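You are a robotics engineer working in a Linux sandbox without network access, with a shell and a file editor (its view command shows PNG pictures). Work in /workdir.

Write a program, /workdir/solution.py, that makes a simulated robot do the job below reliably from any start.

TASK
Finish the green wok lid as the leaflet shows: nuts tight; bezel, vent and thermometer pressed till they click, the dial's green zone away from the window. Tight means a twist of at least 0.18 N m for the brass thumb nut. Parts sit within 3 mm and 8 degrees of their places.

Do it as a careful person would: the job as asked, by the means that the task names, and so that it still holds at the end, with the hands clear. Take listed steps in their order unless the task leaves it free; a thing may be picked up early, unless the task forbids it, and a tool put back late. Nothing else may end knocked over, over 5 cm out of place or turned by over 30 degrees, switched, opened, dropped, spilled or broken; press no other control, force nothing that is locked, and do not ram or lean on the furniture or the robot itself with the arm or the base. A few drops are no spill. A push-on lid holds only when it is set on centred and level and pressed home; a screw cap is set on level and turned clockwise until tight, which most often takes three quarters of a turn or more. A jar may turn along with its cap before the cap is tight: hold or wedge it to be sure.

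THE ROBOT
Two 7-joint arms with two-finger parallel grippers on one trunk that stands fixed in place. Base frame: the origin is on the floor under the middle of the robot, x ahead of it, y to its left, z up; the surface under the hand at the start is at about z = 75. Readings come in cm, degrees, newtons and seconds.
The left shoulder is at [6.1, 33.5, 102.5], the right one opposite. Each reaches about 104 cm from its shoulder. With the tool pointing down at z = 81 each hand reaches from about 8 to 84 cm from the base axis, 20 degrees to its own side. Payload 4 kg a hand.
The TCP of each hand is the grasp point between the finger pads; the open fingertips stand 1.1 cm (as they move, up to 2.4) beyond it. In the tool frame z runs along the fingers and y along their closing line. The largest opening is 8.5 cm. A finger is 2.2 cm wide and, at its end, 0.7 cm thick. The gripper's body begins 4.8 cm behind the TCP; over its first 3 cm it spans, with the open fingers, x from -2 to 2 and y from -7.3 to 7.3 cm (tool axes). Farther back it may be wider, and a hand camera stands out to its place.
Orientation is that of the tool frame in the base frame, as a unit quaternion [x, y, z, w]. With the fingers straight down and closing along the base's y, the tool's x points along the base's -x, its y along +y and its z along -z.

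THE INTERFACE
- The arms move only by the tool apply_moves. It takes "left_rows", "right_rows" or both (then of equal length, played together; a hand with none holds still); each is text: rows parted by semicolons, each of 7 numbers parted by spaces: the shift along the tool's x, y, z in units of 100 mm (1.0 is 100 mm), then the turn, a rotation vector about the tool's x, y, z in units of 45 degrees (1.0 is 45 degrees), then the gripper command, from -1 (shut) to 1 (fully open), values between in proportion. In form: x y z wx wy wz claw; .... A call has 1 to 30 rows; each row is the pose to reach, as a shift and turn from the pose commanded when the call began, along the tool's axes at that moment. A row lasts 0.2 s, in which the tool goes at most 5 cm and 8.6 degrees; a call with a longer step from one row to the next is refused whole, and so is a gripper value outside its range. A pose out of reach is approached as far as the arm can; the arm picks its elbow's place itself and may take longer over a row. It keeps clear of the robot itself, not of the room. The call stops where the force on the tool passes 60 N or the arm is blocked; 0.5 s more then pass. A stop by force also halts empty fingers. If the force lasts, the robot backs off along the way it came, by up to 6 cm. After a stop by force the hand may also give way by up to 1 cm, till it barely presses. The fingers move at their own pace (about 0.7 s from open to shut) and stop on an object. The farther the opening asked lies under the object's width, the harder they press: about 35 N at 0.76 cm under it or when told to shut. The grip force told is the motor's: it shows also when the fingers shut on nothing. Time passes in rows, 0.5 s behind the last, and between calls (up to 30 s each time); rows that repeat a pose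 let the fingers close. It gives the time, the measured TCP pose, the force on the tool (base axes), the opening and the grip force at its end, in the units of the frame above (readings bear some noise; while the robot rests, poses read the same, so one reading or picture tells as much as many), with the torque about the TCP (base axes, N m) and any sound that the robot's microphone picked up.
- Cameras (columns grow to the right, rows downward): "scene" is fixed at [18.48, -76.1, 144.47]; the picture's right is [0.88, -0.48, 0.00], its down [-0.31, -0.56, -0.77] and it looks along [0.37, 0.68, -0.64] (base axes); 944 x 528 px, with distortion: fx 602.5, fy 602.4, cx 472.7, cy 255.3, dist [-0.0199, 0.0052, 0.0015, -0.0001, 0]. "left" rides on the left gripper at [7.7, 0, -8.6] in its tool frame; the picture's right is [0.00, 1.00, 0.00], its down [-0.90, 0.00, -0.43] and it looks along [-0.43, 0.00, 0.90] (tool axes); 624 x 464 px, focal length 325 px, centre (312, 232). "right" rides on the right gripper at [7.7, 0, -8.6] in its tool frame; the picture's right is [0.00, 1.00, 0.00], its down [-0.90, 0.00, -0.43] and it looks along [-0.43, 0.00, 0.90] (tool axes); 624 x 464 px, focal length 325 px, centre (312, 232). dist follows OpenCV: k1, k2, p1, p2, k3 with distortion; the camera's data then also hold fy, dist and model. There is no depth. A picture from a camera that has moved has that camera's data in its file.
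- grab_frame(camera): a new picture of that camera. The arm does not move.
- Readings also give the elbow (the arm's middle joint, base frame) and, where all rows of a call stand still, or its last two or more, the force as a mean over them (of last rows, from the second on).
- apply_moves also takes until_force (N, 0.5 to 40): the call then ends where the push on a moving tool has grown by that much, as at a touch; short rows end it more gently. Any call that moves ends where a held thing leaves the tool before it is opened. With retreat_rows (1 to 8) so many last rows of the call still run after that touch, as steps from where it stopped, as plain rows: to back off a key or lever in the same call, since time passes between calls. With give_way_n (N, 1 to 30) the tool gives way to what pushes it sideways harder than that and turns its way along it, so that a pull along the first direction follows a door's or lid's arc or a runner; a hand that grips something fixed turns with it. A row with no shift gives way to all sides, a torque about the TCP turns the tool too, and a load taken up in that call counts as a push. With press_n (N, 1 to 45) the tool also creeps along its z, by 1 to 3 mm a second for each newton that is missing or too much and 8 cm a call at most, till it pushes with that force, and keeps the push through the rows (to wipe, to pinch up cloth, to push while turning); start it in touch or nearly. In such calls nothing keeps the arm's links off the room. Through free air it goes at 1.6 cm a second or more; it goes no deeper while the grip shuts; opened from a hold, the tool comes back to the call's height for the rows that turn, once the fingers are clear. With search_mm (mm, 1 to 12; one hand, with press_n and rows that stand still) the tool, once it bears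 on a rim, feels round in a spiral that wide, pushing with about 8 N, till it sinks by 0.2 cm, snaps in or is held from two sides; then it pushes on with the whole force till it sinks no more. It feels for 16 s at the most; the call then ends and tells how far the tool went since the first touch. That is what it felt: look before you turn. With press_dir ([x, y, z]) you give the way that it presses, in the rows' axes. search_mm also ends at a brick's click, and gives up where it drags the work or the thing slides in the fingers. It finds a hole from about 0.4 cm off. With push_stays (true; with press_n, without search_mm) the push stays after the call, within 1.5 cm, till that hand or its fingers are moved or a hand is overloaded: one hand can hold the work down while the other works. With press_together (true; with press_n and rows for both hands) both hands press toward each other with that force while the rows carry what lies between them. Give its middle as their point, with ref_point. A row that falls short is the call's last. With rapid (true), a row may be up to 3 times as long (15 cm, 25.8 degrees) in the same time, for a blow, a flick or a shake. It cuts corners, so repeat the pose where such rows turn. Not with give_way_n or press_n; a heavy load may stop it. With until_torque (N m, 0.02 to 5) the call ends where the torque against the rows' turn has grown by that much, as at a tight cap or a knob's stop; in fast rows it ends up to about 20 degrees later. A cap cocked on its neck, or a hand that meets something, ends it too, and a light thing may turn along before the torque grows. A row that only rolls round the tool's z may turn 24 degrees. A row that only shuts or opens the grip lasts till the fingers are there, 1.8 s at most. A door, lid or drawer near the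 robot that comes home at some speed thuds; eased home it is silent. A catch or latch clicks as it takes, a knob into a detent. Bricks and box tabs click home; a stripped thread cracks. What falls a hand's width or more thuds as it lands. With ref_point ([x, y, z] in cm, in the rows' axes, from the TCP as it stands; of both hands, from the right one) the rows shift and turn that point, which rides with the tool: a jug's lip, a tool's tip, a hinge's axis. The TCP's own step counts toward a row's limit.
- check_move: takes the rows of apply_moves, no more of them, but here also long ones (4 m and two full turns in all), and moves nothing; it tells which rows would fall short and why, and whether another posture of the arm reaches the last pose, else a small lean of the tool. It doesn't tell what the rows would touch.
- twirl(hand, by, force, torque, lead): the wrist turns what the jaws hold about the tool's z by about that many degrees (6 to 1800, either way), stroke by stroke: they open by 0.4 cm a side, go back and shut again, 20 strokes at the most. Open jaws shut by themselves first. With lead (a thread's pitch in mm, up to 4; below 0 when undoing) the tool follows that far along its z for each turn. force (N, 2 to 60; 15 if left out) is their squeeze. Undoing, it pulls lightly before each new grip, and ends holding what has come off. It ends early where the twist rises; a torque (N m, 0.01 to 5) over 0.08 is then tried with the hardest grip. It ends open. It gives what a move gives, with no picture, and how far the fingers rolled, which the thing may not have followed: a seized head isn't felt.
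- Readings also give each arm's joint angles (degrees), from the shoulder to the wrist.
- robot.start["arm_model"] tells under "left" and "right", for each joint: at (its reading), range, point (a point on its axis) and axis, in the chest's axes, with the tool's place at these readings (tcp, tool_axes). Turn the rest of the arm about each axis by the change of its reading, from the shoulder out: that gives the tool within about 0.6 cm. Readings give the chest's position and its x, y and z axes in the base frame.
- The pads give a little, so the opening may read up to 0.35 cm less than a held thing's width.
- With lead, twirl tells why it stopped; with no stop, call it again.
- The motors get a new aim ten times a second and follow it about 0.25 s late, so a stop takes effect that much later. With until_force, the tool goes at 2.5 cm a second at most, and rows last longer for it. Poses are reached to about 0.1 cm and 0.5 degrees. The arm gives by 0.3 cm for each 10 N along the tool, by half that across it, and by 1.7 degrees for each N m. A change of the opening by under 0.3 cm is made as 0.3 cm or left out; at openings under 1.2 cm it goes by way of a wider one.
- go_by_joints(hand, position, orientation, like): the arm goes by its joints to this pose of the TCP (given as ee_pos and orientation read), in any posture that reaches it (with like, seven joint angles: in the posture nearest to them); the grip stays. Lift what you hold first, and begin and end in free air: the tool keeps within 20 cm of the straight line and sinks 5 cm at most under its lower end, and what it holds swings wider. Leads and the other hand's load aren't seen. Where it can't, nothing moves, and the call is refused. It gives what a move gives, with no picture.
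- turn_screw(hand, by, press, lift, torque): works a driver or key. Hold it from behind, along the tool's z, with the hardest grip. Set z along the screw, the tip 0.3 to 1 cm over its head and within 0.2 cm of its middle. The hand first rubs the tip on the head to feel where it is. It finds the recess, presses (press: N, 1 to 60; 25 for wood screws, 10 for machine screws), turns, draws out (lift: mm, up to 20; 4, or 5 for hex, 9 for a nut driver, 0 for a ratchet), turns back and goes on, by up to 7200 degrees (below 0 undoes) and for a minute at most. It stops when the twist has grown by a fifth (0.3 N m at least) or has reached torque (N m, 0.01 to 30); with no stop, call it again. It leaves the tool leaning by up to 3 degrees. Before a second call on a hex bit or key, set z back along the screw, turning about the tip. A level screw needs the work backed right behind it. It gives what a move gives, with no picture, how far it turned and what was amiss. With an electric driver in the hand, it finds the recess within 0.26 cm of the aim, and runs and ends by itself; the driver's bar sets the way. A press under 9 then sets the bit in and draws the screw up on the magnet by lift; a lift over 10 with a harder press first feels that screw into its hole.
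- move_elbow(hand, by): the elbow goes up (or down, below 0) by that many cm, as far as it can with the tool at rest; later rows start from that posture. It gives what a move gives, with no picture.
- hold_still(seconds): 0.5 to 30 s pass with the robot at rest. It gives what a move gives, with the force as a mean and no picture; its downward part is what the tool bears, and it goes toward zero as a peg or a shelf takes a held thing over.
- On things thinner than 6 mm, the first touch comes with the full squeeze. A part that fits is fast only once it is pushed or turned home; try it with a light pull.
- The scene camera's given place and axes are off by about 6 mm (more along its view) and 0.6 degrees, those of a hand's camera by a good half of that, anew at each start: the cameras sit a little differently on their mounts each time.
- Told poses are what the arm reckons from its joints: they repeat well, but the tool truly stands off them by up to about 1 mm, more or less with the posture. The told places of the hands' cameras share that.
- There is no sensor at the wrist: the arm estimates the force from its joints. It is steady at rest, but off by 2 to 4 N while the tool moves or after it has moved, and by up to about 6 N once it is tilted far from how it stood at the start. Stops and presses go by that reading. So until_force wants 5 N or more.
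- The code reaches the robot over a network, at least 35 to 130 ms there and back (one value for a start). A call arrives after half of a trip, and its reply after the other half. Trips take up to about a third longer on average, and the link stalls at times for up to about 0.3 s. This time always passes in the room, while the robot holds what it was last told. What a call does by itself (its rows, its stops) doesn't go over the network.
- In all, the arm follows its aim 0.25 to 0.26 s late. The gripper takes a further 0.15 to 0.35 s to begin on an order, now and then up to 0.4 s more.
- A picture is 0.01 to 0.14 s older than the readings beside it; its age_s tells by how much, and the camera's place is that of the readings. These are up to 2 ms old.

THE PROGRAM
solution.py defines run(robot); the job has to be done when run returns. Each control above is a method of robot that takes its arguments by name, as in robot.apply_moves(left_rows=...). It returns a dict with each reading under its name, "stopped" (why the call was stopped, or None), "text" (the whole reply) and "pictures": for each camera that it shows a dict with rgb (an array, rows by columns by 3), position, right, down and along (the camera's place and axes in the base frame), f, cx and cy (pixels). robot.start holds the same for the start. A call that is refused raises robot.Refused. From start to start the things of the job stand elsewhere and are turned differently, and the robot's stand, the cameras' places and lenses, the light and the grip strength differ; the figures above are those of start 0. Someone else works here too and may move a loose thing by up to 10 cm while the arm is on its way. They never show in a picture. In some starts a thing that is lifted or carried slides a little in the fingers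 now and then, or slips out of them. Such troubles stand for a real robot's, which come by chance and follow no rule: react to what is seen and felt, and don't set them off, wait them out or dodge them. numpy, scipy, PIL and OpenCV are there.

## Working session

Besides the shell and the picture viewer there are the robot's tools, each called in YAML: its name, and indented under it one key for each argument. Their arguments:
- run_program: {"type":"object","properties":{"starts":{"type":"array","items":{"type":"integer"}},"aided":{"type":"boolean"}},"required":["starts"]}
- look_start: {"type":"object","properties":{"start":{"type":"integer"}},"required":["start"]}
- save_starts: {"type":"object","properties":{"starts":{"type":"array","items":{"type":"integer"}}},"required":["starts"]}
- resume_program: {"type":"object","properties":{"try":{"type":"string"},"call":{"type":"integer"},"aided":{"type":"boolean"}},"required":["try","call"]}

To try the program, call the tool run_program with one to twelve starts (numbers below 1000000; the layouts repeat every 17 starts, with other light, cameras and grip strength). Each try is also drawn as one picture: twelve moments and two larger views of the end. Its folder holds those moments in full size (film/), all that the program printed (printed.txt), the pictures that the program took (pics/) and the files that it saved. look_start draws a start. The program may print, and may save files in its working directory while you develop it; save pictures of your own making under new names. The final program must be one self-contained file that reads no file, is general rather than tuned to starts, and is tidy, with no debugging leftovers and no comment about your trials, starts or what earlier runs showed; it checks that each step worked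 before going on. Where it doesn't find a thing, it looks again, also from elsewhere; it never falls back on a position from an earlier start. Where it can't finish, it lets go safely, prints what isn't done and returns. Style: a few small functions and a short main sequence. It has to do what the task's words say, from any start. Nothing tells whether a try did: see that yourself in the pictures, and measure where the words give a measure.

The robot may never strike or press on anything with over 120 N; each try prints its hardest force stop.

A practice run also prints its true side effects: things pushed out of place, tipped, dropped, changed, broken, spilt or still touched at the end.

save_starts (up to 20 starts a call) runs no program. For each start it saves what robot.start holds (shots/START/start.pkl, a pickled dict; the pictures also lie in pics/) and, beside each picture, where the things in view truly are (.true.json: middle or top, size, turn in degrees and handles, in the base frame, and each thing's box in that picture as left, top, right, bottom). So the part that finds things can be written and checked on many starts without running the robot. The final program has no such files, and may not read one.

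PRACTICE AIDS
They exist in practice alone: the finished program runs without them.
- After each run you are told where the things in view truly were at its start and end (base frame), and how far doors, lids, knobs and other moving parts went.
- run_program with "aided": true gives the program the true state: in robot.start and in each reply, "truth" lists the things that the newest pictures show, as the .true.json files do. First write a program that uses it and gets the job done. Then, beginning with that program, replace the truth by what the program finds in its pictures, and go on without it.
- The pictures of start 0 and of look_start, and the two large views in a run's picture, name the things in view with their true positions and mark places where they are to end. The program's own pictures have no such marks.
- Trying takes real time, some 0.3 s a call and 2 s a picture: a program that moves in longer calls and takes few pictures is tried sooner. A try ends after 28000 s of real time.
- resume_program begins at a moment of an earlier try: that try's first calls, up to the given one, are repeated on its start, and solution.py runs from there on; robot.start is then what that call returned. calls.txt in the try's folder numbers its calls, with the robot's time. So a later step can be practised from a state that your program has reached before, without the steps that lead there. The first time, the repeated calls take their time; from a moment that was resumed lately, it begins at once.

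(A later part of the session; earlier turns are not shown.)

run_program:
  starts: [115,124,129,138,139,140,141,142,143,144,145,146]

```text
start 115: the program ran to its end; ended at 1019 s after 305 calls; force stops 0; side effects: none; picture: runs/026_start115/film.png
truly, at the start (base frame, cm): green wok lid middle [60.3, -6.0, 80.5], turned -90.0 degrees; orange window seal middle [53.1, 23.3, 77.0], turned -90.0 degrees; window pane middle [60.9, 23.3, 77.0], turned -90.0 degrees; heat shield middle [70.8, -31.5, 76.3], turned -90.0 degrees; beech lid bar middle [62.0, -34.9, 75.8], turned -107.0 degrees; white heat washer middle [52.2, -33.3, 75.4], turned -151.0 degrees; black lid post middle [38.8, -4.1, 76.4], turned -93.0 degrees; white heat washer middle [76.7, -24.1, 75.4], turned 136.0 degrees; black lid post middle [54.1, -45.6, 76.4], turned 175.0 degrees; window bezel middle [46.9, 14.7, 76.1], turned -103.0 degrees; black vent grommet middle [58.7, 10.5, 76.1], turned 174.0 degrees; red steam valve middle [58.4, 17.8, 76.8], turned -136.0 degrees; lid thermometer middle [38.2, 14.6, 76.8], turned -64.0 degrees; brass thumb nut middle [41.7, -23.5, 75.7], turned 179.0 degrees; brass thumb nut middle [55.1, -26.5, 75.7], turned -124.0 degrees; eye nut middle [51.3, 44.4, 77.0], turned -90.0 degrees
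truly, at the end (base frame, cm): green wok lid middle [60.3, -6.1, 80.5], turned -89.0 degrees; window pane middle [54.8, -6.3, 80.2], turned -120.0 degrees; beech lid bar middle [60.3, -6.1, 84.2], turned -89.0 degrees; window bezel middle [54.7, -6.1, 80.2], turned -134.0 degrees; black vent grommet middle [66.0, -2.0, 79.7], turned -7.0 degrees; red steam valve middle [66.0, -2.0, 80.6], turned -146.0 degrees; lid thermometer middle [65.9, -9.6, 78.9], turned -89.0 degrees; brass thumb nut middle [60.2, -0.9, 85.6], turned -137.0 degrees; eye nut middle [51.3, 58.0, 77.0], turned -90.0 degrees; black grip end middle [58.3, 51.2, 76.5], turned -90.0 degrees; beech grip end middle [58.3, 58.0, 76.5], turned -90.0 degrees; green grip end middle [58.3, 44.4, 76.5], turned -90.0 degrees; beech long grip middle [65.8, 51.2, 78.1], turned -90.0 degrees; black long grip middle [65.8, 58.0, 78.1], turned -90.0 degrees; green long grip middle [65.8, 44.4, 78.1], turned -90.0 degrees
The lid is finished.

start 124: the program ran to its end; ended at 922 s after 273 calls; force stops 0; side effects: none; picture: runs/026_start124/film.png
truly, at the start (base frame, cm): green wok lid middle [65.9, 7.3, 80.5], turned -92.0 degrees; orange window seal middle [58.1, 38.3, 77.0], turned -90.0 degrees; window pane middle [65.9, 38.3, 77.0], turned -90.0 degrees; heat shield middle [75.8, -16.5, 76.3], turned -90.0 degrees; beech lid bar middle [64.8, -17.9, 75.8], turned -90.0 degrees; white heat washer middle [49.7, -15.8, 75.4], turned 165.0 degrees; black lid post middle [48.0, 16.5, 76.4], turned -155.0 degrees; white heat washer middle [54.9, -20.0, 75.4], turned 71.0 degrees; black lid post middle [47.0, -4.6, 76.4], turned -10.0 degrees; window bezel middle [88.8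, 40.2, 75.6], turned 168.0 degrees; black vent grommet middle [46.9, 24.1, 75.7], turned -114.0 degrees; red steam valve middle [51.0, 41.7, 76.0], turned -82.0 degrees; lid thermometer middle [75.3, 33.4, 77.6], turned 177.0 degrees; brass thumb nut middle [38.6, -25.2, 75.7], turned -132.0 degrees; brass thumb nut middle [62.8, -32.1, 75.7], turned -178.0 degrees
truly, at the end (base frame, cm): green wok lid middle [65.5, 7.3, 80.5], turned -92.0 degrees; window pane middle [59.9, 7.5, 80.2], turned -122.0 degrees; heat shield middle [65.6, 7.2, 80.4], turned -93.0 degrees; beech lid bar middle [65.5, 7.2, 84.2], turned -93.0 degrees; black lid post middle [65.8, 12.5, 82.0], turned -158.0 degrees; black lid post middle [65.3, 2.1, 82.0], turned -3.0 degrees; window bezel middle [59.9, 7.5, 80.2], turned 174.0 degrees; black vent grommet middle [71.5, 11.1, 79.7], turned -79.0 degrees; red steam valve middle [71.5, 11.1, 80.6], turned -114.0 degrees; lid thermometer middle [71.0, 3.5, 78.9], turned -94.0 degrees; brass thumb nut middle [65.7, 12.5, 85.6], turned -119.0 degrees; brass thumb nut middle [65.3, 2.1, 85.6], turned 175.0 degrees; eye nut middle [56.3, 59.4, 77.0], turned -90.0 degrees; eye nut middle [56.3, 66.2, 77.0], turned -90.0 degrees; green grip end middle [63.3, 59.4, 76.5], turned -90.0 degrees; eye nut middle [56.3, 73.0, 77.0], turned -90.0 degrees
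The lid is finished.

start 129: the program ran to its end; ended at 1180 s after 385 calls; force stops 0; side effects: none; picture: runs/026_start129/film.png
truly, at the start (base frame, cm): green wok lid middle [60.8, -12.0, 80.5], turned 180.0 degrees; orange window seal middle [53.4, 17.8, 77.0], turned -81.0 degrees; window pane middle [61.6, 17.9, 77.0], turned -100.0 degrees; heat shield middle [70.8, -36.5, 76.3], turned -90.0 degrees; beech lid bar middle [60.5, -45.0, 75.8], turned 113.0 degrees; white heat washer middle [45.9, -34.2, 75.4], turned -69.0 degrees; black lid post middle [41.9, -40.7, 76.4], turned -42.0 degrees; white heat washer middle [31.0, -26.5, 75.4], turned -2.0 degrees; black lid post middle [53.6, -30.8, 76.4], turned -72.0 degrees; window bezel middle [72.3, 10.5, 76.3], turned 66.0 degrees; black vent grommet middle [42.9, 1.7, 75.7], turned -157.0 degrees; red steam valve middle [46.0, 19.4, 76.0], turned 107.0 degrees; lid thermometer middle [80.2, 24.7, 76.8], turned -128.0 degrees; brass thumb nut middle [41.8, -23.9, 75.7], turned -163.0 degrees; brass thumb nut middle [40.8, -47.5, 75.7], turned -73.0 degrees; eye nut middle [51.3, 39.4, 77.0], turned -90.0 degrees
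truly, at the end (base frame, cm): green wok lid middle [60.7, -12.0, 80.5], turned 179.0 degrees; window pane middle [60.7, -6.5, 80.2], turned -122.0 degrees; heat shield middle [60.6, -12.1, 80.4], turned -1.0 degrees; beech lid bar middle [60.7, -12.0, 84.2], turned 179.0 degrees; black lid post middle [65.8, -12.1, 82.0], turned -17.0 degrees; black lid post middle [55.4, -12.0, 82.0], turned -10.0 degrees; window bezel middle [60.7, -6.4, 80.2], turned 38.0 degrees; black vent grommet middle [64.6, -17.9, 79.7], turned -179.0 degrees; red steam valve middle [64.6, -17.9, 80.6], turned 65.0 degrees; lid thermometer middle [57.0, -17.6, 78.9], turned 180.0 degrees; brass thumb nut middle [55.5, -12.0, 85.6], turned -167.0 degrees; brass thumb nut middle [65.9, -12.1, 85.6], turned -61.0 degrees; eye nut middle [51.3, 53.0, 77.0], turned -90.0 degrees; eye nut middle [51.3, 46.2, 77.0], turned -90.0 degrees; beech grip end middle [58.3, 53.0, 76.5], turned -90.0 degrees; eye nut middle [51.3, 39.4, 77.0], turned -90.0 degrees
post: the post has left the fingers
post: the right arm did not get through: it fell short
The lid is finished.

start 138: the program ran to its end; ended at 1094 s after 362 calls; force stops 0; side effects: none; picture: runs/026_start138/film.png
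truly, at the start (base frame, cm): green wok lid middle [67.2, 2.7, 80.5], turned -85.0 degrees; orange window seal middle [58.1, 33.3, 77.0], turned -90.0 degrees; window pane middle [65.8, 33.6, 77.0], turned -94.0 degrees; heat shield middle [75.8, -21.5, 76.3], turned -90.0 degrees; beech lid bar middle [64.7, -17.3, 75.8], turned -1.0 degrees; white heat washer middle [61.7, -31.0, 75.4], turned -173.0 degrees; black lid post middle [51.9, -34.5, 76.4], turned 35.0 degrees; white heat washer middle [74.8, -36.9, 75.4], turned 40.0 degrees; black lid post middle [59.4, -37.7, 76.4], turned -51.0 degrees; window bezel middle [77.2, 23.9, 76.2], turned 93.0 degrees; black vent grommet middle [47.4, 1.3, 75.7], turned -5.0 degrees; red steam valve middle [59.8, 42.6, 76.0], turned 88.0 degrees; lid thermometer middle [62.4, 26.9, 77.6], turned -167.0 degrees; brass thumb nut middle [81.7, -29.3, 75.7], turned 92.0 degrees; brass thumb nut middle [42.6, -23.8, 75.7], turned 68.0 degrees; eye nut middle [56.3, 54.4, 77.0], turned -90.0 degrees
truly, at the end (base frame, cm): green wok lid middle [67.2, 2.7, 80.5], turned -85.0 degrees; window pane middle [61.5, 2.3, 80.2], turned -130.0 degrees; heat shield middle [67.1, 2.7, 80.4], turned -85.0 degrees; beech lid bar middle [67.2, 2.7, 84.2], turned 94.0 degrees; black lid post middle [67.5, -2.4, 82.0], turned 50.0 degrees; black lid post middle [66.7, 8.0, 82.0], turned 0.0 degrees; window bezel middle [61.6, 2.3, 80.2], turned 86.0 degrees; black vent grommet middle [72.6, 7.2, 79.7], turned 9.0 degrees; red steam valve middle [72.6, 7.2, 80.6], turned 25.0 degrees; lid thermometer middle [73.0, -0.4, 78.9], turned -83.0 degrees; brass thumb nut middle [66.7, 7.9, 85.6], turned 72.0 degrees; eye nut middle [56.3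, 61.2, 77.0], turned -90.0 degrees; eye nut middle [56.3, 68.0, 77.0], turned -90.0 degrees; green grip end middle [63.3, 54.4, 76.5], turned -90.0 degrees; black grip end middle [63.3, 61.2, 76.5], turned -90.0 degrees; beech grip end middle [63.3, 68.0, 76.5], turned -90.0 degrees
shield: the fingers did not get the shield
shield: the shield has left the fingers
The lid is finished.

start 139: the program ran to its end; ended at 1007 s after 308 calls; force stops 0; side effects: none; picture: runs/026_start139/film.png
truly, at the start (base frame, cm): green wok lid middle [69.6, -7.7, 80.5], turned -89.0 degrees; orange window seal middle [63.1, 23.3, 77.0], turned -90.0 degrees; window pane middle [70.9, 23.3, 77.0], turned -90.0 degrees; heat shield middle [80.8, -31.5, 76.3], turned -90.0 degrees; beech lid bar middle [75.2, -35.0, 75.8], turned -83.0 degrees; white heat washer middle [50.5, -2.1, 75.4], turned -153.0 degrees; black lid post middle [49.5, -17.5, 76.4], turned -24.0 degrees; white heat washer middle [62.4, -36.6, 75.4], turned -2.0 degrees; black lid post middle [48.6, -25.4, 76.4], turned -51.0 degrees; window bezel middle [61.4, 31.6, 75.6], turned -110.0 degrees; black vent grommet middle [79.3, 31.1, 75.7], turned 37.0 degrees; red steam valve middle [72.8, 15.9, 76.8], turned -76.0 degrees; lid thermometer middle [43.3, 3.4, 76.8], turned -150.0 degrees; brass thumb nut middle [63.4, -49.4, 75.7], turned 170.0 degrees; brass thumb nut middle [69.1, -29.5, 75.7], turned 28.0 degrees; eye nut middle [61.3, 44.4, 77.0], turned -90.0 degrees
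truly, at the end (base frame, cm): green wok lid middle [67.4, -7.7, 80.5], turned -90.0 degrees; window pane middle [61.9, -7.7, 80.2], turned -118.0 degrees; heat shield middle [67.4, -7.6, 80.4], turned -90.0 degrees; beech lid bar middle [67.3, -7.7, 84.2], turned -90.0 degrees; black lid post middle [67.5, -2.5, 82.0], turned -6.0 degrees; black lid post middle [67.5, -12.9, 82.0], turned -41.0 degrees; window bezel middle [61.8, -7.7, 80.2], turned -159.0 degrees; black vent grommet middle [73.2, -3.7, 79.7], turned 15.0 degrees; red steam valve middle [73.2, -3.7, 80.6], turned -87.0 degrees; lid thermometer middle [73.0, -11.3, 78.9], turned -90.0 degrees; brass thumb nut middle [67.4, -2.5, 85.6], turned -178.0 degrees; brass thumb nut middle [67.4, -12.9, 85.6], turned 5.0 degrees; eye nut middle [61.3, 51.2, 77.0], turned -90.0 degrees; eye nut middle [61.3, 58.0, 77.0], turned -90.0 degrees; eye nut middle [61.3, 44.4, 77.0], turned -90.0 degrees; black grip end middle [68.3, 51.2, 76.5], turned -90.0 degrees
The lid is finished.

start 140: the program ran to its end; ended at 1212 s after 364 calls; force stops 0; side effects: none; picture: runs/026_start140/film.png
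truly, at the start (base frame, cm): green wok lid middle [66.2, 1.5, 80.5], turned -84.0 degrees; orange window seal middle [58.8, 28.6, 77.0], turned -92.0 degrees; window pane middle [66.1, 28.4, 77.0], turned -96.0 degrees; heat shield middle [75.8, -26.5, 76.3], turned -90.0 degrees; beech lid bar middle [73.2, -39.1, 75.8], turned 156.0 degrees; white heat washer middle [67.5, -17.2, 75.4], turned 138.0 degrees; black lid post middle [43.5, -5.8, 76.4], turned -14.0 degrees; white heat washer middle [51.4, -20.8, 75.4], turned -126.0 degrees; black lid post middle [60.2, -22.2, 76.4], turned 50.0 degrees; window bezel middle [76.4, 24.7, 76.4], turned -94.0 degrees; black vent grommet middle [65.7, 36.4, 75.7], turned 120.0 degrees; red steam valve middle [58.0, 34.0, 76.0], turned -85.0 degrees; lid thermometer middle [83.1, 33.0, 76.8], turned -65.0 degrees; brass thumb nut middle [51.1, -41.4, 75.7], turned 142.0 degrees; brass thumb nut middle [54.0, -34.6, 75.7], turned 37.0 degrees; eye nut middle [56.3, 49.4, 77.0], turned -90.0 degrees
truly, at the end (base frame, cm): green wok lid middle [66.1, 1.7, 80.5], turned -84.0 degrees; window pane middle [60.7, 1.2, 80.2], turned 26.0 degrees; heat shield middle [66.0, 1.7, 80.4], turned -84.0 degrees; beech lid bar middle [66.1, 1.8, 84.2], turned -84.0 degrees; black lid post middle [65.6, 6.9, 82.0], turned 12.0 degrees; black lid post middle [66.7, -3.5, 82.0], turned 66.0 degrees; window bezel middle [60.5, 1.1, 80.2], turned -115.0 degrees; black vent grommet middle [71.5, 6.3, 79.7], turned -3.0 degrees; red steam valve middle [71.5, 6.3, 80.6], turned -109.0 degrees; lid thermometer middle [72.0, -1.3, 78.9], turned -84.0 degrees; brass thumb nut middle [66.6, -3.5, 85.6], turned 135.0 degrees; brass thumb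 nut middle [65.6, 6.9, 85.6], turned 64.0 degrees; green long grip middle [70.8, 49.4, 78.1], turned -90.0 degrees
pane: the pane has left the fingers
grommet: the fingers did not get the grommet
The lid is finished.

start 141: the program ran to its end; ended at 986 s after 288 calls; force stops 0; side effects: none; picture: runs/026_start141/film.png
truly, at the start (base frame, cm): green wok lid middle [65.9, 7.3, 80.5], turned -92.0 degrees; orange window seal middle [58.1, 38.3, 77.0], turned -90.0 degrees; window pane middle [65.9, 38.3, 77.0], turned -90.0 degrees; heat shield middle [75.8, -16.5, 76.3], turned -90.0 degrees; beech lid bar middle [64.8, -17.9, 75.8], turned -90.0 degrees; white heat washer middle [49.7, -15.8, 75.4], turned 165.0 degrees; black lid post middle [48.0, 16.5, 76.4], turned -155.0 degrees; white heat washer middle [54.9, -20.0, 75.4], turned 71.0 degrees; black lid post middle [47.0, -4.6, 76.4], turned -10.0 degrees; window bezel middle [88.8, 40.2, 75.6], turned 168.0 degrees; black vent grommet middle [46.9, 24.1, 75.7], turned -114.0 degrees; red steam valve middle [51.0, 41.7, 76.0], turned -82.0 degrees; lid thermometer middle [75.3, 33.4, 77.6], turned 177.0 degrees; brass thumb nut middle [38.6, -25.2, 75.7], turned -132.0 degrees; brass thumb nut middle [62.8, -32.1, 75.7], turned -178.0 degrees
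truly, at the end (base frame, cm): green wok lid middle [65.7, 7.2, 80.5], turned -94.0 degrees; window pane middle [60.2, 7.6, 80.2], turned -125.0 degrees; heat shield middle [65.7, 7.3, 80.4], turned -94.0 degrees; beech lid bar middle [65.7, 7.3, 84.2], turned -94.0 degrees; black lid post middle [65.3, 2.1, 82.0], turned -160.0 degrees; black lid post middle [66.1, 12.4, 82.0], turned 17.0 degrees; window bezel middle [60.1, 7.6, 80.2], turned 174.0 degrees; black vent grommet middle [71.8, 10.8, 79.7], turned -124.0 degrees; red steam valve middle [71.8, 10.8, 80.6], turned -116.0 degrees; lid thermometer middle [71.0, 3.2, 78.9], turned -94.0 degrees; brass thumb nut middle [66.1, 12.4, 85.6], turned -132.0 degrees; brass thumb nut middle [65.3, 2.0, 85.6], turned 171.0 degrees; eye nut middle [56.3, 59.4, 77.0], turned -90.0 degrees; eye nut middle [56.3, 66.2, 77.0], turned -90.0 degrees; green grip end middle [63.3, 59.4, 76.5], turned -90.0 degrees; black grip end middle [63.3, 66.2, 76.5], turned -90.0 degrees
The lid is finished.

start 142: the program ran to its end; ended at 1022 s after 314 calls; force stops 0; side effects: none; picture: runs/026_start142/film.png
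truly, at the start (base frame, cm): green wok lid middle [50.7, 1.8, 80.5], turned -174.0 degrees; orange window seal middle [58.1, 33.3, 77.0], turned -90.0 degrees; window pane middle [66.3, 32.7, 77.0], turned -89.0 degrees; heat shield middle [75.8, -21.5, 76.3], turned -90.0 degrees; beech lid bar middle [78.0, -34.3, 75.8], turned 167.0 degrees; white heat washer middle [53.0, -23.0, 75.4], turned -7.0 degrees; black lid post middle [76.9, 14.0, 76.4], turned -155.0 degrees; white heat washer middle [84.4, -24.5, 75.4], turned -151.0 degrees; black lid post middle [75.8, -11.1, 76.4], turned 153.0 degrees; window bezel middle [75.1, 30.3, 76.4], turned 1.0 degrees; black vent grommet middle [64.8, 43.4, 75.7], turned -125.0 degrees; red steam valve middle [77.5, 3.8, 76.0], turned -55.0 degrees; lid thermometer middle [74.6, 42.3, 76.8], turned -13.0 degrees; brass thumb nut middle [68.1, -19.8, 75.7], turned -71.0 degrees; brass thumb nut middle [60.1, -19.6, 75.7], turned -34.0 degrees; eye nut middle [56.3, 54.4, 77.0], turned -90.0 degrees
truly, at the end (base frame, cm): green wok lid middle [50.7, 2.3, 80.5], turned -173.0 degrees; window pane middle [50.1, 7.7, 80.2], turned -147.0 degrees; heat shield middle [50.7, 2.3, 80.4], turned 7.0 degrees; beech lid bar middle [50.7, 2.3, 84.2], turned -173.0 degrees; black lid post middle [45.5, 1.7, 82.0], turned -178.0 degrees; white heat washer middle [45.5, 1.7, 79.9], turned -83.0 degrees; black lid post middle [55.8, 2.9, 82.0], turned 157.0 degrees; window bezel middle [50.0, 7.8, 80.2], turned -28.0 degrees; black vent grommet middle [55.4, -3.1, 79.6], turned -163.0 degrees; red steam valve middle [55.4, -3.1, 80.6], turned -89.0 degrees; lid thermometer middle [47.8, -3.7, 78.9], turned -175.0 degrees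; brass thumb nut middle [55.9, 2.9, 85.6], turned -72.0 degrees; brass thumb nut middle [45.5, 1.7, 85.6], turned -44.0 degrees; green grip end middle [63.3, 54.4, 76.5], turned -90.0 degrees; green long grip middle [70.8, 54.4, 78.1], turned -90.0 degrees; beech long grip middle [70.8, 61.2, 78.1], turned -90.0 degrees
pane: the fingers did not get the pane
The lid is finished.

start 143: the program ran to its end; ended at 904 s after 276 calls; force stops 0; side effects: none; picture: runs/026_start143/film.png
truly, at the start (base frame, cm): green wok lid middle [49.2, 0.8, 80.5], turned 92.0 degrees; orange window seal middle [58.1, 33.3, 77.0], turned -90.0 degrees; window pane middle [65.1, 33.1, 77.0], turned -96.0 degrees; heat shield middle [75.3, -21.4, 76.3], turned -91.0 degrees; beech lid bar middle [68.1, -19.6, 75.8], turned -93.0 degrees; white heat washer middle [54.9, -23.9, 75.4], turned -49.0 degrees; black lid post middle [58.6, -34.4, 76.4], turned 71.0 degrees; white heat washer middle [82.6, -26.3, 75.4], turned 77.0 degrees; black lid post middle [76.0, 3.0, 76.4], turned -25.0 degrees; window bezel middle [77.7, 29.7, 76.2], turned 145.0 degrees; black vent grommet middle [61.8, 41.1, 75.7], turned 67.0 degrees; red steam valve middle [77.2, 19.8, 76.0], turned 32.0 degrees; lid thermometer middle [68.7, 8.7, 76.8], turned -66.0 degrees; brass thumb nut middle [62.9, -23.3, 75.7], turned 74.0 degrees; brass thumb nut middle [66.5, -1.8, 75.7], turned 78.0 degrees
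truly, at the end (base frame, cm): green wok lid middle [49.0, 1.1, 80.5], turned 92.0 degrees; window pane middle [54.6, 1.2, 80.2], turned -124.0 degrees; heat shield middle [49.0, 1.0, 80.4], turned -89.0 degrees; beech lid bar middle [49.0, 1.0, 84.2], turned -88.0 degrees; black lid post middle [49.1, -4.1, 82.0], turned 104.0 degrees; black lid post middle [48.9, 6.3, 82.0], turned -33.0 degrees; window bezel middle [54.6, 1.2, 80.2], turned 147.0 degrees; black vent grommet middle [43.3, -3.1, 79.7], turned 19.0 degrees; red steam valve middle [43.3, -3.1, 80.6], turned 43.0 degrees; lid thermometer middle [43.3, 4.5, 78.9], turned 91.0 degrees; brass thumb nut middle [49.2, -4.1, 85.6], turned 65.0 degrees; brass thumb nut middle [48.9, 6.3, 85.6], turned 61.0 degrees; green grip end middle [63.3, 54.4, 76.5], turned -90.0 degrees; green long grip middle [70.8, 54.4, 78.1], turned -90.0 degrees; beech long grip middle [70.8, 61.2, 78.1], turned -90.0 degrees
The lid is finished.

start 144: the program ran to its end; ended at 930 s after 287 calls; force stops 0; side effects: none; picture: runs/026_start144/film.png
truly, at the start (base frame, cm): green wok lid middle [60.3, -11.0, 80.5], turned -90.0 degrees; orange window seal middle [53.8, 18.1, 77.0], turned -96.0 degrees; window pane middle [60.9, 17.9, 77.0], turned -85.0 degrees; heat shield middle [70.8, -36.5, 76.3], turned -90.0 degrees; beech lid bar middle [59.2, -50.5, 75.8], turned 16.0 degrees; white heat washer middle [58.8, -37.6, 75.4], turned -40.0 degrees; black lid post middle [65.0, -36.3, 76.4], turned 94.0 degrees; white heat washer middle [75.6, -30.0, 75.4], turned 166.0 degrees; black lid post middle [36.5, -37.1, 76.4], turned 157.0 degrees; window bezel middle [65.7, 30.1, 75.6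], turned -94.0 degrees; black vent grommet middle [66.8, 17.9, 76.5], turned 108.0 degrees; red steam valve middle [52.8, 5.7, 76.0], turned -26.0 degrees; lid thermometer middle [85.0, 15.3, 76.8], turned -128.0 degrees; brass thumb nut middle [37.8, -14.2, 75.7], turned 40.0 degrees; brass thumb nut middle [46.4, -40.4, 75.7], turned -45.0 degrees; eye nut middle [51.3, 39.4, 77.0], turned -90.0 degrees
truly, at the end (base frame, cm): green wok lid middle [60.3, -11.1, 80.5], turned -90.0 degrees; window pane middle [54.7, -11.1, 80.2], turned -115.0 degrees; heat shield middle [60.3, -11.1, 80.4], turned -90.0 degrees; beech lid bar middle [60.3, -11.0, 84.2], turned 90.0 degrees; black lid post middle [60.3, -5.9, 82.0], turned 125.0 degrees; white heat washer middle [60.3, -16.3, 79.9], turned 158.0 degrees; black lid post middle [60.3, -16.2, 82.0], turned 177.0 degrees; window bezel middle [54.7, -11.1, 80.2], turned -130.0 degrees; red steam valve middle [66.1, -7.1, 80.6], turned -47.0 degrees; lid thermometer middle [65.9, -14.7, 78.9], turned -90.0 degrees; brass thumb nut middle [60.3, -5.9, 85.6], turned 30.0 degrees; brass thumb nut middle [60.3, -16.3, 85.6], turned -43.0 degrees; eye nut middle [51.3, 53.0, 77.0], turned -90.0 degrees; eye nut middle [51.3, 46.2, 77.0], turned -90.0 degrees; beech grip end middle [58.3, 53.0, 76.5], turned -90.0 degrees; eye nut middle [51.3, 39.4, 77.0], turned -90.0 degrees
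The lid is finished.

start 145: the program ran to its end; ended at 920 s after 291 calls; force stops 0; side effects: none; picture: runs/026_start145/film.png
truly, at the start (base frame, cm): green wok lid middle [62.3, -6.2, 80.5], turned -94.0 degrees; orange window seal middle [53.1, 23.3, 77.0], turned -90.0 degrees; window pane middle [60.9, 23.3, 77.0], turned -90.0 degrees; heat shield middle [70.8, -31.5, 76.3], turned -90.0 degrees; beech lid bar middle [63.8, -30.5, 75.8], turned -106.0 degrees; white heat washer middle [54.4, -42.1, 75.4], turned 39.0 degrees; black lid post middle [41.5, -1.8, 76.4], turned -133.0 degrees; white heat washer middle [52.8, -26.4, 75.4], turned -10.0 degrees; black lid post middle [36.6, -13.1, 76.4], turned 112.0 degrees; window bezel middle [74.3, 22.9, 76.1], turned -69.0 degrees; black vent grommet middle [45.5, 12.3, 75.7], turned -155.0 degrees; red steam valve middle [55.6, 29.7, 76.0], turned 135.0 degrees; lid thermometer middle [73.9, 13.7, 76.8], turned -57.0 degrees; brass thumb nut middle [47.2, -28.2, 75.7], turned 57.0 degrees; brass thumb nut middle [59.3, -43.8, 75.7], turned -72.0 degrees; eye nut middle [51.3, 44.4, 77.0], turned -90.0 degrees
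truly, at the end (base frame, cm): green wok lid middle [62.3, -6.7, 80.5], turned -94.0 degrees; window pane middle [56.7, -6.3, 80.2], turned -113.0 degrees; heat shield middle [62.3, -6.7, 80.4], turned -94.0 degrees; beech lid bar middle [62.3, -6.7, 84.2], turned -94.0 degrees; black lid post middle [62.7, -1.5, 82.0], turned -148.0 degrees; white heat washer middle [61.8, -11.8, 79.9], turned 4.0 degrees; black lid post middle [61.9, -11.8, 82.0], turned 97.0 degrees; window bezel middle [56.7, -6.2, 80.2], turned -96.0 degrees; black vent grommet middle [68.4, -3.1, 79.7], turned -85.0 degrees; red steam valve middle [68.4, -3.1, 80.6], turned 80.0 degrees; lid thermometer middle [67.6, -10.7, 78.9], turned -95.0 degrees; brass thumb nut middle [61.9, -11.8, 85.6], turned 43.0 degrees; brass thumb nut middle [62.7, -1.5, 85.6], turned -66.0 degrees; eye nut middle [51.3, 51.2, 77.0], turned -90.0 degrees; eye nut middle [51.3, 58.0, 77.0], turned -90.0 degrees; eye nut middle [51.3, 44.4, 77.0], turned -90.0 degrees
The lid is finished.

start 146: the program ran to its end; ended at 937 s after 297 calls; force stops 0; side effects: none; picture: runs/026_start146/film.png
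truly, at the start (base frame, cm): green wok lid middle [60.8, -12.0, 80.5], turned 180.0 degrees; orange window seal middle [53.4, 17.8, 77.0], turned -81.0 degrees; window pane middle [61.6, 17.9, 77.0], turned -100.0 degrees; heat shield middle [70.8, -36.5, 76.3], turned -90.0 degrees; beech lid bar middle [60.5, -45.0, 75.8], turned 113.0 degrees; white heat washer middle [45.9, -34.2, 75.4], turned -69.0 degrees; black lid post middle [41.9, -40.7, 76.4], turned -42.0 degrees; white heat washer middle [31.0, -26.5, 75.4], turned -2.0 degrees; black lid post middle [53.6, -30.8, 76.4], turned -72.0 degrees; window bezel middle [72.3, 10.5, 76.3], turned 66.0 degrees; black vent grommet middle [42.9, 1.7, 75.7], turned -157.0 degrees; red steam valve middle [46.0, 19.4, 76.0], turned 107.0 degrees; lid thermometer middle [80.2, 24.7, 76.8], turned -128.0 degrees; brass thumb nut middle [41.8, -23.9, 75.7], turned -163.0 degrees; brass thumb nut middle [40.8, -47.5, 75.7], turned -73.0 degrees; eye nut middle [51.3, 39.4, 77.0], turned -90.0 degrees
truly, at the end (base frame, cm): green wok lid middle [61.0, -12.0, 80.5], turned 179.0 degrees; window pane middle [61.1, -6.5, 80.2], turned -121.0 degrees; heat shield middle [61.0, -12.0, 80.4], turned -1.0 degrees; beech lid bar middle [61.0, -12.0, 84.2], turned 179.0 degrees; black lid post middle [55.8, -12.0, 82.0], turned -9.0 degrees; black lid post middle [66.2, -12.1, 82.0], turned -58.0 degrees; window bezel middle [61.1, -6.4, 80.2], turned 36.0 degrees; black vent grommet middle [64.9, -17.9, 79.7], turned -180.0 degrees; red steam valve middle [64.9, -17.9, 80.6], turned 66.0 degrees; lid thermometer middle [57.3, -17.6, 78.9], turned -179.0 degrees; brass thumb nut middle [55.8, -12.0, 85.6], turned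 -175.0 degrees; brass thumb nut middle [66.2, -12.1, 85.6], turned -62.0 degrees; eye nut middle [51.3, 53.0, 77.0], turned -90.0 degrees; eye nut middle [51.3, 46.2, 77.0], turned -90.0 degrees; beech grip end middle [58.3, 53.0, 76.5], turned -90.0 degrees; eye nut middle [51.3, 39.4, 77.0], turned -90.0 degrees
The lid is finished.
```

```bash
cd /workdir; show(){ grep -n -B$3 -A$4 "$2" runs/$1/log.txt | cut -c1-260 | sed 's/ |  \(left\|right\) joints allow.*//'; }; echo 129; show 026_start129 "SETBACK post the right" 8 3;  echo 138; show 026_start138 "SETBACK shield" 16 1
```

```text
129
429-  #258 look right v76
430-  #259 t534 apply right_rows=21 [36.38 15.36 89.03] F [-1. -1. -2.] Tz 0.04 w8.50/0 q [ 49  71 -43  26  34 114 -15]
431-  #260 t539 apply right_rows=20 [40.55 16.87 83.55] F [-0.  1. -1.] Tz 0.08 w8.50/0 q [  26   50  -32   85    4   37 -124]
432-  #261 look right v77
433-scrutinised post 1.29 [40.68 20.92 76.38] ax[-55.71   8.97] h-99.2 tilt 100 True
434-===== fetch post right cost 73.9 from [40.68 20.92 76.38] ax[-55.71   8.97] h-99.2 held [-1.47  0.    3.29] ax[49.62 -0.  ] h-95.0 leans 41 60
435-  #262 t546 apply right_rows=21 [34.51 12.05 89.82] F [-1. -0. -2.] Tz 0.10 w2.81/0 q [ 60  67   4  28   0 117  -3]
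436-  #263 t547 apply right_rows=20 [34.68 12.13 89.99] F [-0. -0. -3.] Tz 0.03 w2.81/0 q [ 62  67  10  28  -3 118   0] |  right hand out of reach, approached as far as the arm can: row 1 (row 1: joint 6 at its end (1 is at the shoulder); short by 0.2 cm and 6
437:SETBACK post the right arm did not get through: it fell short
438-  #264 t552 apply right_rows=20 [ 43.45 -53.48  97.61] F [-1. -0. -1.] Tz 0.07 w2.81/0 q [ -6  22  32  96 -13  66  13]
439-  #265 t554 apply left_rows=9 [ 46.    30.97 100.95] F [ 1.  0. -0.] Tz -0.22 w8.46/0 q [-10  16 -16  96   5  69  -8]
440-  #266 look left v78
138
304-  #176 t332 apply right_rows=2 [67.51 -2.53 85.56] F [-0. -1.  1.] Tz -0.24 w3.52/0 q [ 25  60  -7  45   9  73 -36]
305-  #177 look right v49
306-lid met 0.61 [67.26  2.64 74.96] ax[-0.12 -0.  ] h-85.0
307-in place? met 0.60 colour 0.87 [-0.01  0.   -0.08] ax[-0.03  0.22] h0.0 24 [0.6  0.48 0.32 0.31 0.14 0.12 0.11 0.12]
308-DONE washer
309-===== fetch shield right cost 9.2 from [ 75.79 -21.56  76.19] ax[-0.    0.01] h90.2 held [0.6  0.   2.42] ax[-0. -0.] h-0.0 leans 0 0
310-  #178 t339 apply right_rows=19 [ 75.75 -22.23  83.11] F [-0. -1.  2.] Tz -0.12 w4.39/0 q [  5  71 -20  26  19  85  76]
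311-  #179 look right v50
312-sighted 1.80 [-0.01  0.03 -0.  ] [ 75.78 -21.52  76.19] ax[-0. -0.] h90.0
313-  #180 t341 apply right_rows=4 [ 75.81 -22.1   80.64] F [-0. -0.  1.] Tz 0.00 w4.45/0 q [  5  72 -20  28  19  82  76]
314-  #181 t343 apply right_rows=7 until_force=7 [ 75.85 -22.11  78.62] F [-0.  0.  2.] Tz -0.04 w4.39/0 q [  5  73 -20  29  19  80  76]
315-  #182 t344 apply right_rows=1 [ 75.92 -22.08  78.89] F [-0.  1.  5.] Tz -0.11 w2.64/0 q [  5  73 -20  29  19  80  76]
316-  #183 t345 apply right_rows=1 [ 75.84 -22.    78.65] F [1. 1. 3.] Tz 0.00 w4.45/0 q [  4  72 -20  30  19  79  76]
317-  #184 t346 apply right_rows=2 until_force=7 [ 76.03 -22.02  78.24] F [4. 1. 2.] Tz -0.02 w4.52/2 q [  4  73 -20  30  19  78  76]
318-  #185 t347 apply right_rows=1 [ 76.17 -22.07  78.83] F [1. 1. 9.] Tz -0.18 w2.68/2 q [  5  72 -20  30  19  79  76]
319-  #186 t349 apply right_rows=1 [ 76.16 -22.07  78.83] F [-1.  1.  0.] Tz -0.18 w4.39/0 q [  5  72 -20  30  19  78  75]
320:SETBACK shield the fingers did not get the shield
321-  #187 t354 apply right_rows=22 [ 43.97 -53.62  97.73] F [-1. -0.  1.] Tz -0.02 w4.39/0 q [-24  21   6  94  -2  66   2]
--
339-survey lid 0.65 [67.24  2.67 74.97] ax[ 0.01 -0.01] h-85.1 board 0.70 [65.29 29.54 75.  ] ax[-0. -0.] h-0.1
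340-    shield 1.67 [ 76.73 -21.51  76.2 ] ax[-0.01  0.01] h90.3 sure 
341-    post 1.57 [ 59.47 -37.77  75.  ] ax[ 0. -0.] h0.0 sure 
342-    bar 1.56 [ 64.76 -17.38  74.98] ax[-0. -0.] h-0.7 sure 
343-    nut 1.54 [ 42.66 -23.85  75.  ] ax[-0. -0.] h-0.0 sure 
344-    nut 1.51 [ 81.75 -29.33  75.  ] ax[-0. -0.] h-0.0 sure 
345-    post 1.45 [ 51.89 -34.53  75.01] ax[-0.01  0.  ] h0.0 sure 
346-    shield 0.83 [ 89.79 -48.13  75.  ] ax[-0.  0.] h0.1  x
347-===== fetch shield right cost 9.8 from [ 76.73 -21.51  76.2 ] ax[-0.01  0.01] h90.3 held [0.59 0.   2.13] ax[ 9.95 -0.  ] h-0.0 leans 10 10
348-  #205 t400 apply right_rows=18 [ 76.78 -22.49  82.65] F [-1. -1.  0.] Tz -0.19 w4.39/0 q [ -1  73 -28  24  17  84  81]
349-  #206 look right v59
350-sighted 1.81 [-0.04  0.04  0.  ] [ 76.69 -21.47  76.2 ] ax[-0.01  0.01] h90.2
351-  #207 t402 apply right_rows=4 [ 76.75 -22.41  80.25] F [-2.  0.  0.] Tz -0.19 w4.39/0 q [ -1  73 -28  28  16  80  81]
352-  #208 t404 apply right_rows=7 until_force=7 [ 76.81 -22.46  78.12] F [-1.  1.  0.] Tz -0.07 w4.39/0 q [ -2  74 -27  29  17  77  81]
353-  #209 t406 apply right_rows=1 [ 76.82 -22.45  78.16] F [-2.  1.  0.] Tz -0.08 w3.41/31 q [ -2  74 -27  29  17  77  81]
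354-  #210 t407 apply right_rows=3 [ 76.75 -22.4   82.21] F [-2. -0.  1.] Tz -0.24 w2.37/0 q [ -1  72 -27  26  16  82  80] | stopped in row 3 (right hand): the held thing left the tool; the commanded pose is now the measured one right joints allow a turn about
355:SETBACK shield the shield has left the fingers
356-  #211 t412 apply right_rows=21 [ 43.93 -53.5   98.06] F [-0. -0.  1.] Tz -0.08 w2.64/0 q [-27  20   2  94  -1  66   1]
```

```bash
cd /workdir; show(){ grep -n -B$3 -A$4 "$2" runs/$1/log.txt | cut -c1-260 | sed 's/ |  \(left\|right\) joints allow.*//'; }; echo 140; show 026_start140 "SETBACK" 14 1;  echo 142; show 026_start142 "SETBACK" 14 1; grep -h "survey\|^    \(pane\|grommet\|shield\)" runs/026_start140/log.txt runs/026_start142/log.txt runs/026_start138/log.txt| cut -c1-150
```

```text
140
70-in place? met 0.53 colour 0.64 [-0.   -0.05 -0.08] ax[-0.01  0.11] h-0.0 36 [0.53 0.38 0.29 0.24 0.44 0.5  0.48 0.48]
71-DONE seal
72-===== fetch pane left cost 0.5 from [66.01 28.45 76.79] ax[0. 0.] h-0.0 held [0.   0.   2.28] ax[-0. -0.] h20.0 leans 0 0
73-  #38 t101 apply left_rows=16 [65.96 28.42 83.6 ] F [1. 1. 0.] Tz 0.02 w5.60/0 q [ -1  51 -11  67  10  63 -31]
74-  #39 look left v13
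75-sighted 1.20 [ 0.07  0.01 -0.01] [66.07 28.45 76.78] ax[-0. -0.] h-0.0
76-  #40 t102 apply left_rows=4 [66.1  28.47 81.02] F [1. 0. 0.] Tz 0.07 w5.60/0 q [ -1  53 -11  68  10  60 -30]
77-  #41 t104 apply left_rows=7 until_force=7 [66.11 28.42 79.06] F [2. 2. 1.] Tz -0.01 w5.60/0 q [ -1  55 -10  69  10  57 -30]
78-  #42 t106 apply left_rows=1 [66.12 28.42 79.07] F [1. 2. 1.] Tz -0.01 w4.55/31 q [ -1  55 -10  69  10  57 -30]
79-  #43 t107 apply left_rows=3 [66.07 28.46 83.15] F [1. 1. 0.] Tz -0.19 w4.55/32 q [ -1  52 -11  67   9  62 -30]
80-  #44 look left v14
81-held pane met 0.49 best 0 0.00 moved [-0.07 -0.01  0.06] [-0.24  0.58  0.  ] w 4.55
82-route seat cost 0.4 drop 0.16 lean 1
83-  #45 t110 apply left_rows=13 [61.26  4.31 90.21] F [ 1. -0.  1.] Tz -0.01 w3.65/0 q [ 21  51 -15  54  12  76 -33] | stopped in row 11 (left hand): the held thing left the tool; the commanded pose is now the measured one left joints allow a turn about the t
84:SETBACK pane the pane has left the fingers
85-  #46 t114 apply left_rows=17 [43.61 53.45 98.06] F [0. 1. 1.] Tz -0.12 w3.65/0 q [-33  20  -6  95   2  65  -1]
--
214-lid met 0.65 [66.    1.38 75.  ] ax[0.53 0.03] h-84.1
215-in place? met 0.82 colour 0.57 [ 0.03 -0.02 -0.01] ax[-0.51  0.58] h0.7 10 [0.82 0.81 0.79 0.67 0.47 0.36 0.27 0.18]
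216-DONE thermometer
217-===== fetch grommet left cost 4.8 from [65.6  36.37 75.  ] ax[-0.  0.] h0.0 held [0.   0.   3.29] ax[-0. -0.] h-10.0 leans 0 1
218-  #118 t286 apply left_rows=15 [65.61 36.36 82.85] F [ 0. -0.  1.] Tz 0.01 w3.36/0 q [-10  51 -15  69  13  61   5]
219-  #119 look left v38
220-sighted 1.48 [ 0.09  0.06 -0.01] [65.69 36.44 74.99] ax[-0.  0.] h0.0
221-  #120 t288 apply left_rows=4 [65.66 36.4  80.28] F [0. 1. 2.] Tz 0.04 w3.36/0 q [-10  54 -14  70  14  58   5]
222-  #121 t290 apply left_rows=7 until_force=7 [65.68 36.42 78.25] F [1. 1. 0.] Tz 0.01 w3.36/0 q [-10  55 -14  71  14  56   5]
223-  #122 t291 apply left_rows=1 [65.68 36.42 78.26] F [1. 0. 0.] Tz -0.01 w0.00/32 q [-10  55 -14  71  14  56   5]
224-  #123 t292 apply left_rows=1 [65.68 36.42 78.26] F [1. 0. 0.] Tz -0.01 w3.39/0 q [-10  55 -14  71  14  56   5]
225-  #124 t294 apply left_rows=2 until_force=7 [65.7  36.42 77.79] F [ 0.  0. -0.] Tz 0.06 w3.39/0 q [-10  56 -14  71  14  56   5]
226-  #125 t295 apply left_rows=1 [65.69 36.42 77.8 ] F [0. 0. 0.] Tz 0.05 w0.00/32 q [-10  56 -14  71  14  56   5]
227-  #126 t296 apply left_rows=1 [65.69 36.42 77.8 ] F [ 0.  0. -0.] Tz 0.04 w3.39/0 q [-10  56 -14  71  14  56   5]
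228:SETBACK grommet the fingers did not get the grommet
229-  #127 t300 apply left_rows=16 [43.52 53.47 97.95] F [1. 0. 1.] Tz -0.02 w3.39/0 q [-34  20  -8  95   2  65  -2]
142
70-lid met 0.71 [50.6   1.91 74.91] ax[ 0.08 -0.06] h-173.9
71-in place? met 0.66 colour 0.66 [ 0.    0.04 -0.08] ax[-0.26  0.17] h0.0 4 [0.66 0.5  0.33 0.29]
72-DONE seal
73-===== fetch pane left cost 0.5 from [66.28 32.87 76.79] ax[-0.  0.] h0.0 held [-0.    0.    2.27] ax[-0.  0.] h-40.0 leans 0 0
74-  #38 t94 apply left_rows=13 [66.33 32.81 83.55] F [-0.  0.  0.] Tz 0.19 w5.60/0 q [-12  54 -26  66  24  65  25]
75-  #39 look left v13
76-sighted 1.32 [-0.05 -0.08 -0.01] [66.23 32.79 76.78] ax[-0.01  0.01] h0.0
77-  #40 t96 apply left_rows=4 [66.27 32.79 81.02] F [-1. -1.  2.] Tz 0.17 w5.60/0 q [-12  55 -26  68  24  62  25]
78-  #41 t98 apply left_rows=7 until_force=7 [66.32 32.81 79.15] F [-0. -1.  1.] Tz 0.05 w5.60/0 q [-12  57 -25  68  24  60  24]
79-  #42 t99 apply left_rows=1 [66.37 32.72 79.29] F [ 1. -1.  3.] Tz 0.02 w3.84/1 q [-12  57 -26  68  24  60  24]
80-  #43 t100 apply left_rows=1 [66.31 32.79 79.09] F [ 0. -0. -0.] Tz 0.01 w5.64/0 q [-12  57 -25  69  24  60  24]
81-  #44 t101 apply left_rows=2 until_force=7 [66.34 32.79 78.64] F [ 1. -1. -0.] Tz 0.12 w5.64/0 q [-12  57 -25  69  24  59  24]
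82-  #45 t102 apply left_rows=1 [66.52 32.91 79.01] F [-0.  0.  7.] Tz -0.09 w3.88/1 q [-12  57 -25  69  25  59  24]
83-  #46 t104 apply left_rows=1 [66.5  32.91 79.02] F [-1. -1.  1.] Tz -0.12 w5.64/0 q [-12  57 -25  69  25  59  24]
84:SETBACK pane the fingers did not get the pane
85-  #47 t108 apply left_rows=16 [43.71 53.37 97.73] F [ 0. -1.  2.] Tz -0.08 w5.64/0 q [-38  21 -13  94   5  66  -4]
survey lid 0.57 [66.16  1.56 75.  ] ax[0.01 0.01] h-84.0 board 0.50 [65.19 24.5  75.  ] ax[-0.01 -0.  ] h-0.0
    shield 1.79 [ 75.77 -26.46  76.2 ] ax[-0. -0.] h90.0 sure 
    pane 1.57 [66.01 28.45 76.79] ax[0. 0.] h-0.0 sure 
    grommet 1.35 [65.59 36.43 74.99] ax[0. 0.] h-0.0 sure 
    grommet 0.96 [43.54 -5.85 76.49] ax[0. 0.] h-0.0  x
    grommet 0.87 [61.86 55.46 75.48] ax[41.38  6.64] h99.1  x
    grommet 0.86 [61.85 55.47 75.48] ax[41.43  6.28] h98.6  x
    grommet 0.86 [ 60.17 -22.13  76.49] ax[-0. -0.] h0.0  x
    shield 0.85 [ 92.77 -52.71  76.2 ] ax[-0.  0.] h179.3  x
survey lid 0.56 [66.15  1.52 75.  ] ax[0.02 0.01] h-83.7 board 0.49 [65.16 24.48 75.01] ax[0.   0.01] h-0.0
    shield 1.67 [ 75.78 -26.48  76.2 ] ax[-0.01 -0.  ] h90.0 sure 
    pane 1.40 [52.74 15.46 75.39] ax[-4.91 -8.05] h-0.3 sure 
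    grommet 1.39 [65.6  36.37 75.  ] ax[-0.  0.] h0.0 sure 
    grommet 0.93 [43.49 -5.85 76.49] ax[ 0. -0.] h0.0  x
    grommet 0.90 [62.85 57.65 75.48] ax[  1.84 -41.87] h2.5  x
    grommet 0.87 [ 60.18 -22.27  76.5 ] ax[0. 0.] h-0.0  x
survey lid 0.54 [66.08  1.42 75.01] ax[ 0.03 -0.  ] h-84.0 board 0.48 [65.16 24.5  75.  ] ax[-0.    0.01] h0.2
    shield 1.67 [ 75.74 -26.47  76.19] ax[-0.01  0.01] h90.0 sure 
    grommet 1.27 [75.11 39.28 75.  ] ax[-0.  0.] h0.0 sure 
    grommet 0.92 [ 60.2  -22.18  76.49] ax[-0. -0.] h-0.0  x
    grommet 0.88 [43.48 -5.85 76.5 ] ax[-0.    0.01] h0.0  x
    shield 0.81 [ 89.25 -53.03  75.  ] ax[-0.  0.] h-0.4  x
survey lid 0.58 [50.68  1.93 74.99] ax[0. 0.] h-174.0 board 0.56 [65.25 29.63 75.  ] ax[-0.01 -0.  ] h0.0
    shield 1.70 [ 75.87 -21.54  76.19] ax[-0.    0.01] h90.1 sure 
    pane 1.48 [66.28 32.87 76.79] ax[-0.  0.] h0.0 sure 
    grommet 1.42 [64.82 43.52 75.  ] ax[-0.  0.] h0.0 sure 
    grommet 0.83 [76.79 14.24 76.5 ] ax[ 0. -0.] h0.0  x
    grommet 0.83 [ 75.79 -11.35  76.5 ] ax[-0.  0.] h-0.0  x
    grommet 0.82 [76.74 14.15 76.49] ax[0.01 0.  ] h-0.0  x
    grommet 0.81 [ 75.8  -11.33  76.49] ax[-0.  0.] h-0.0  x
survey lid 0.55 [50.7   1.93 75.  ] ax[ 0.   -0.01] h-173.9 board 0.59 [65.26 29.62 74.99] ax[-0. -0.] h-0.0
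    shield 1.75 [ 75.82 -21.56  76.18] ax[-0.    0.01] h90.1 sure 
    grommet 1.48 [64.81 43.51 75.  ] ax[0. 0.] h-0.0 sure 
    pane 1.41 [67.72 31.91 76.46] ax[  7.29 -13.15] h0.9 sure 
    grommet 0.91 [76.73 14.36 76.5 ] ax[-0. -0.] h-0.0  x
    shield 0.85 [ 89.8  -48.17  74.99] ax[-0.  0.] h-0.2  x
    grommet 0.84 [ 75.67 -11.5   75.01] ax[ 0.   -0.01] h0.0  x
    grommet 0.83 [76.76 14.15 76.5 ] ax[ 0. -0.] h-0.0  x
    grommet 0.81 [ 75.75 -10.76  76.49] ax[0. 0.] h-0.0  x
survey lid 0.60 [67.15  2.65 75.  ] ax[0.   0.01] h-85.3 board 0.60 [65.31 29.53 74.99] ax[-0. -0.] h0.0
    shield 1.69 [ 75.79 -21.56  76.19] ax[-0.    0.01] h90.2 sure 
    pane 1.66 [65.79 33.71 76.78] ax[0. 0.] h-0.0 sure 
    grommet 1.59 [47.33  1.3  74.99] ax[-0.01 -0.  ] h-0.0 sure 
    grommet 1.10 [ 58.64 -37.67  75.47] ax[41.53 -5.59] h82.3  x
    grommet 0.93 [ 51.93 -34.62  76.49] ax[0. 0.] h-0.0  x
    shield 0.84 [ 91.79 -48.22  75.  ] ax[0. 0.] h-0.6  x
survey lid 0.65 [67.24  2.67 74.97] ax[ 0.01 -0.01] h-85.1 board 0.70 [65.29 29.54 75.  ] ax[-0. -0.] h-0.1
    shield 1.67 [ 76.73 -21.51  76.2 ] ax[-0.01  0.01] h90.3 sure 
    shield 0.83 [ 89.79 -48.13  75.  ] ax[-0.  0.] h0.1  x
survey lid 0.65 [67.25  2.67 74.98] ax[0.01 0.  ] h-85.0 board 0.64 [65.26 29.54 74.99] ax[-0.  0.] h-0.0
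    shield 1.52 [ 77.03 -21.44  76.2 ] ax[0.   0.01] h82.6 sure 
```

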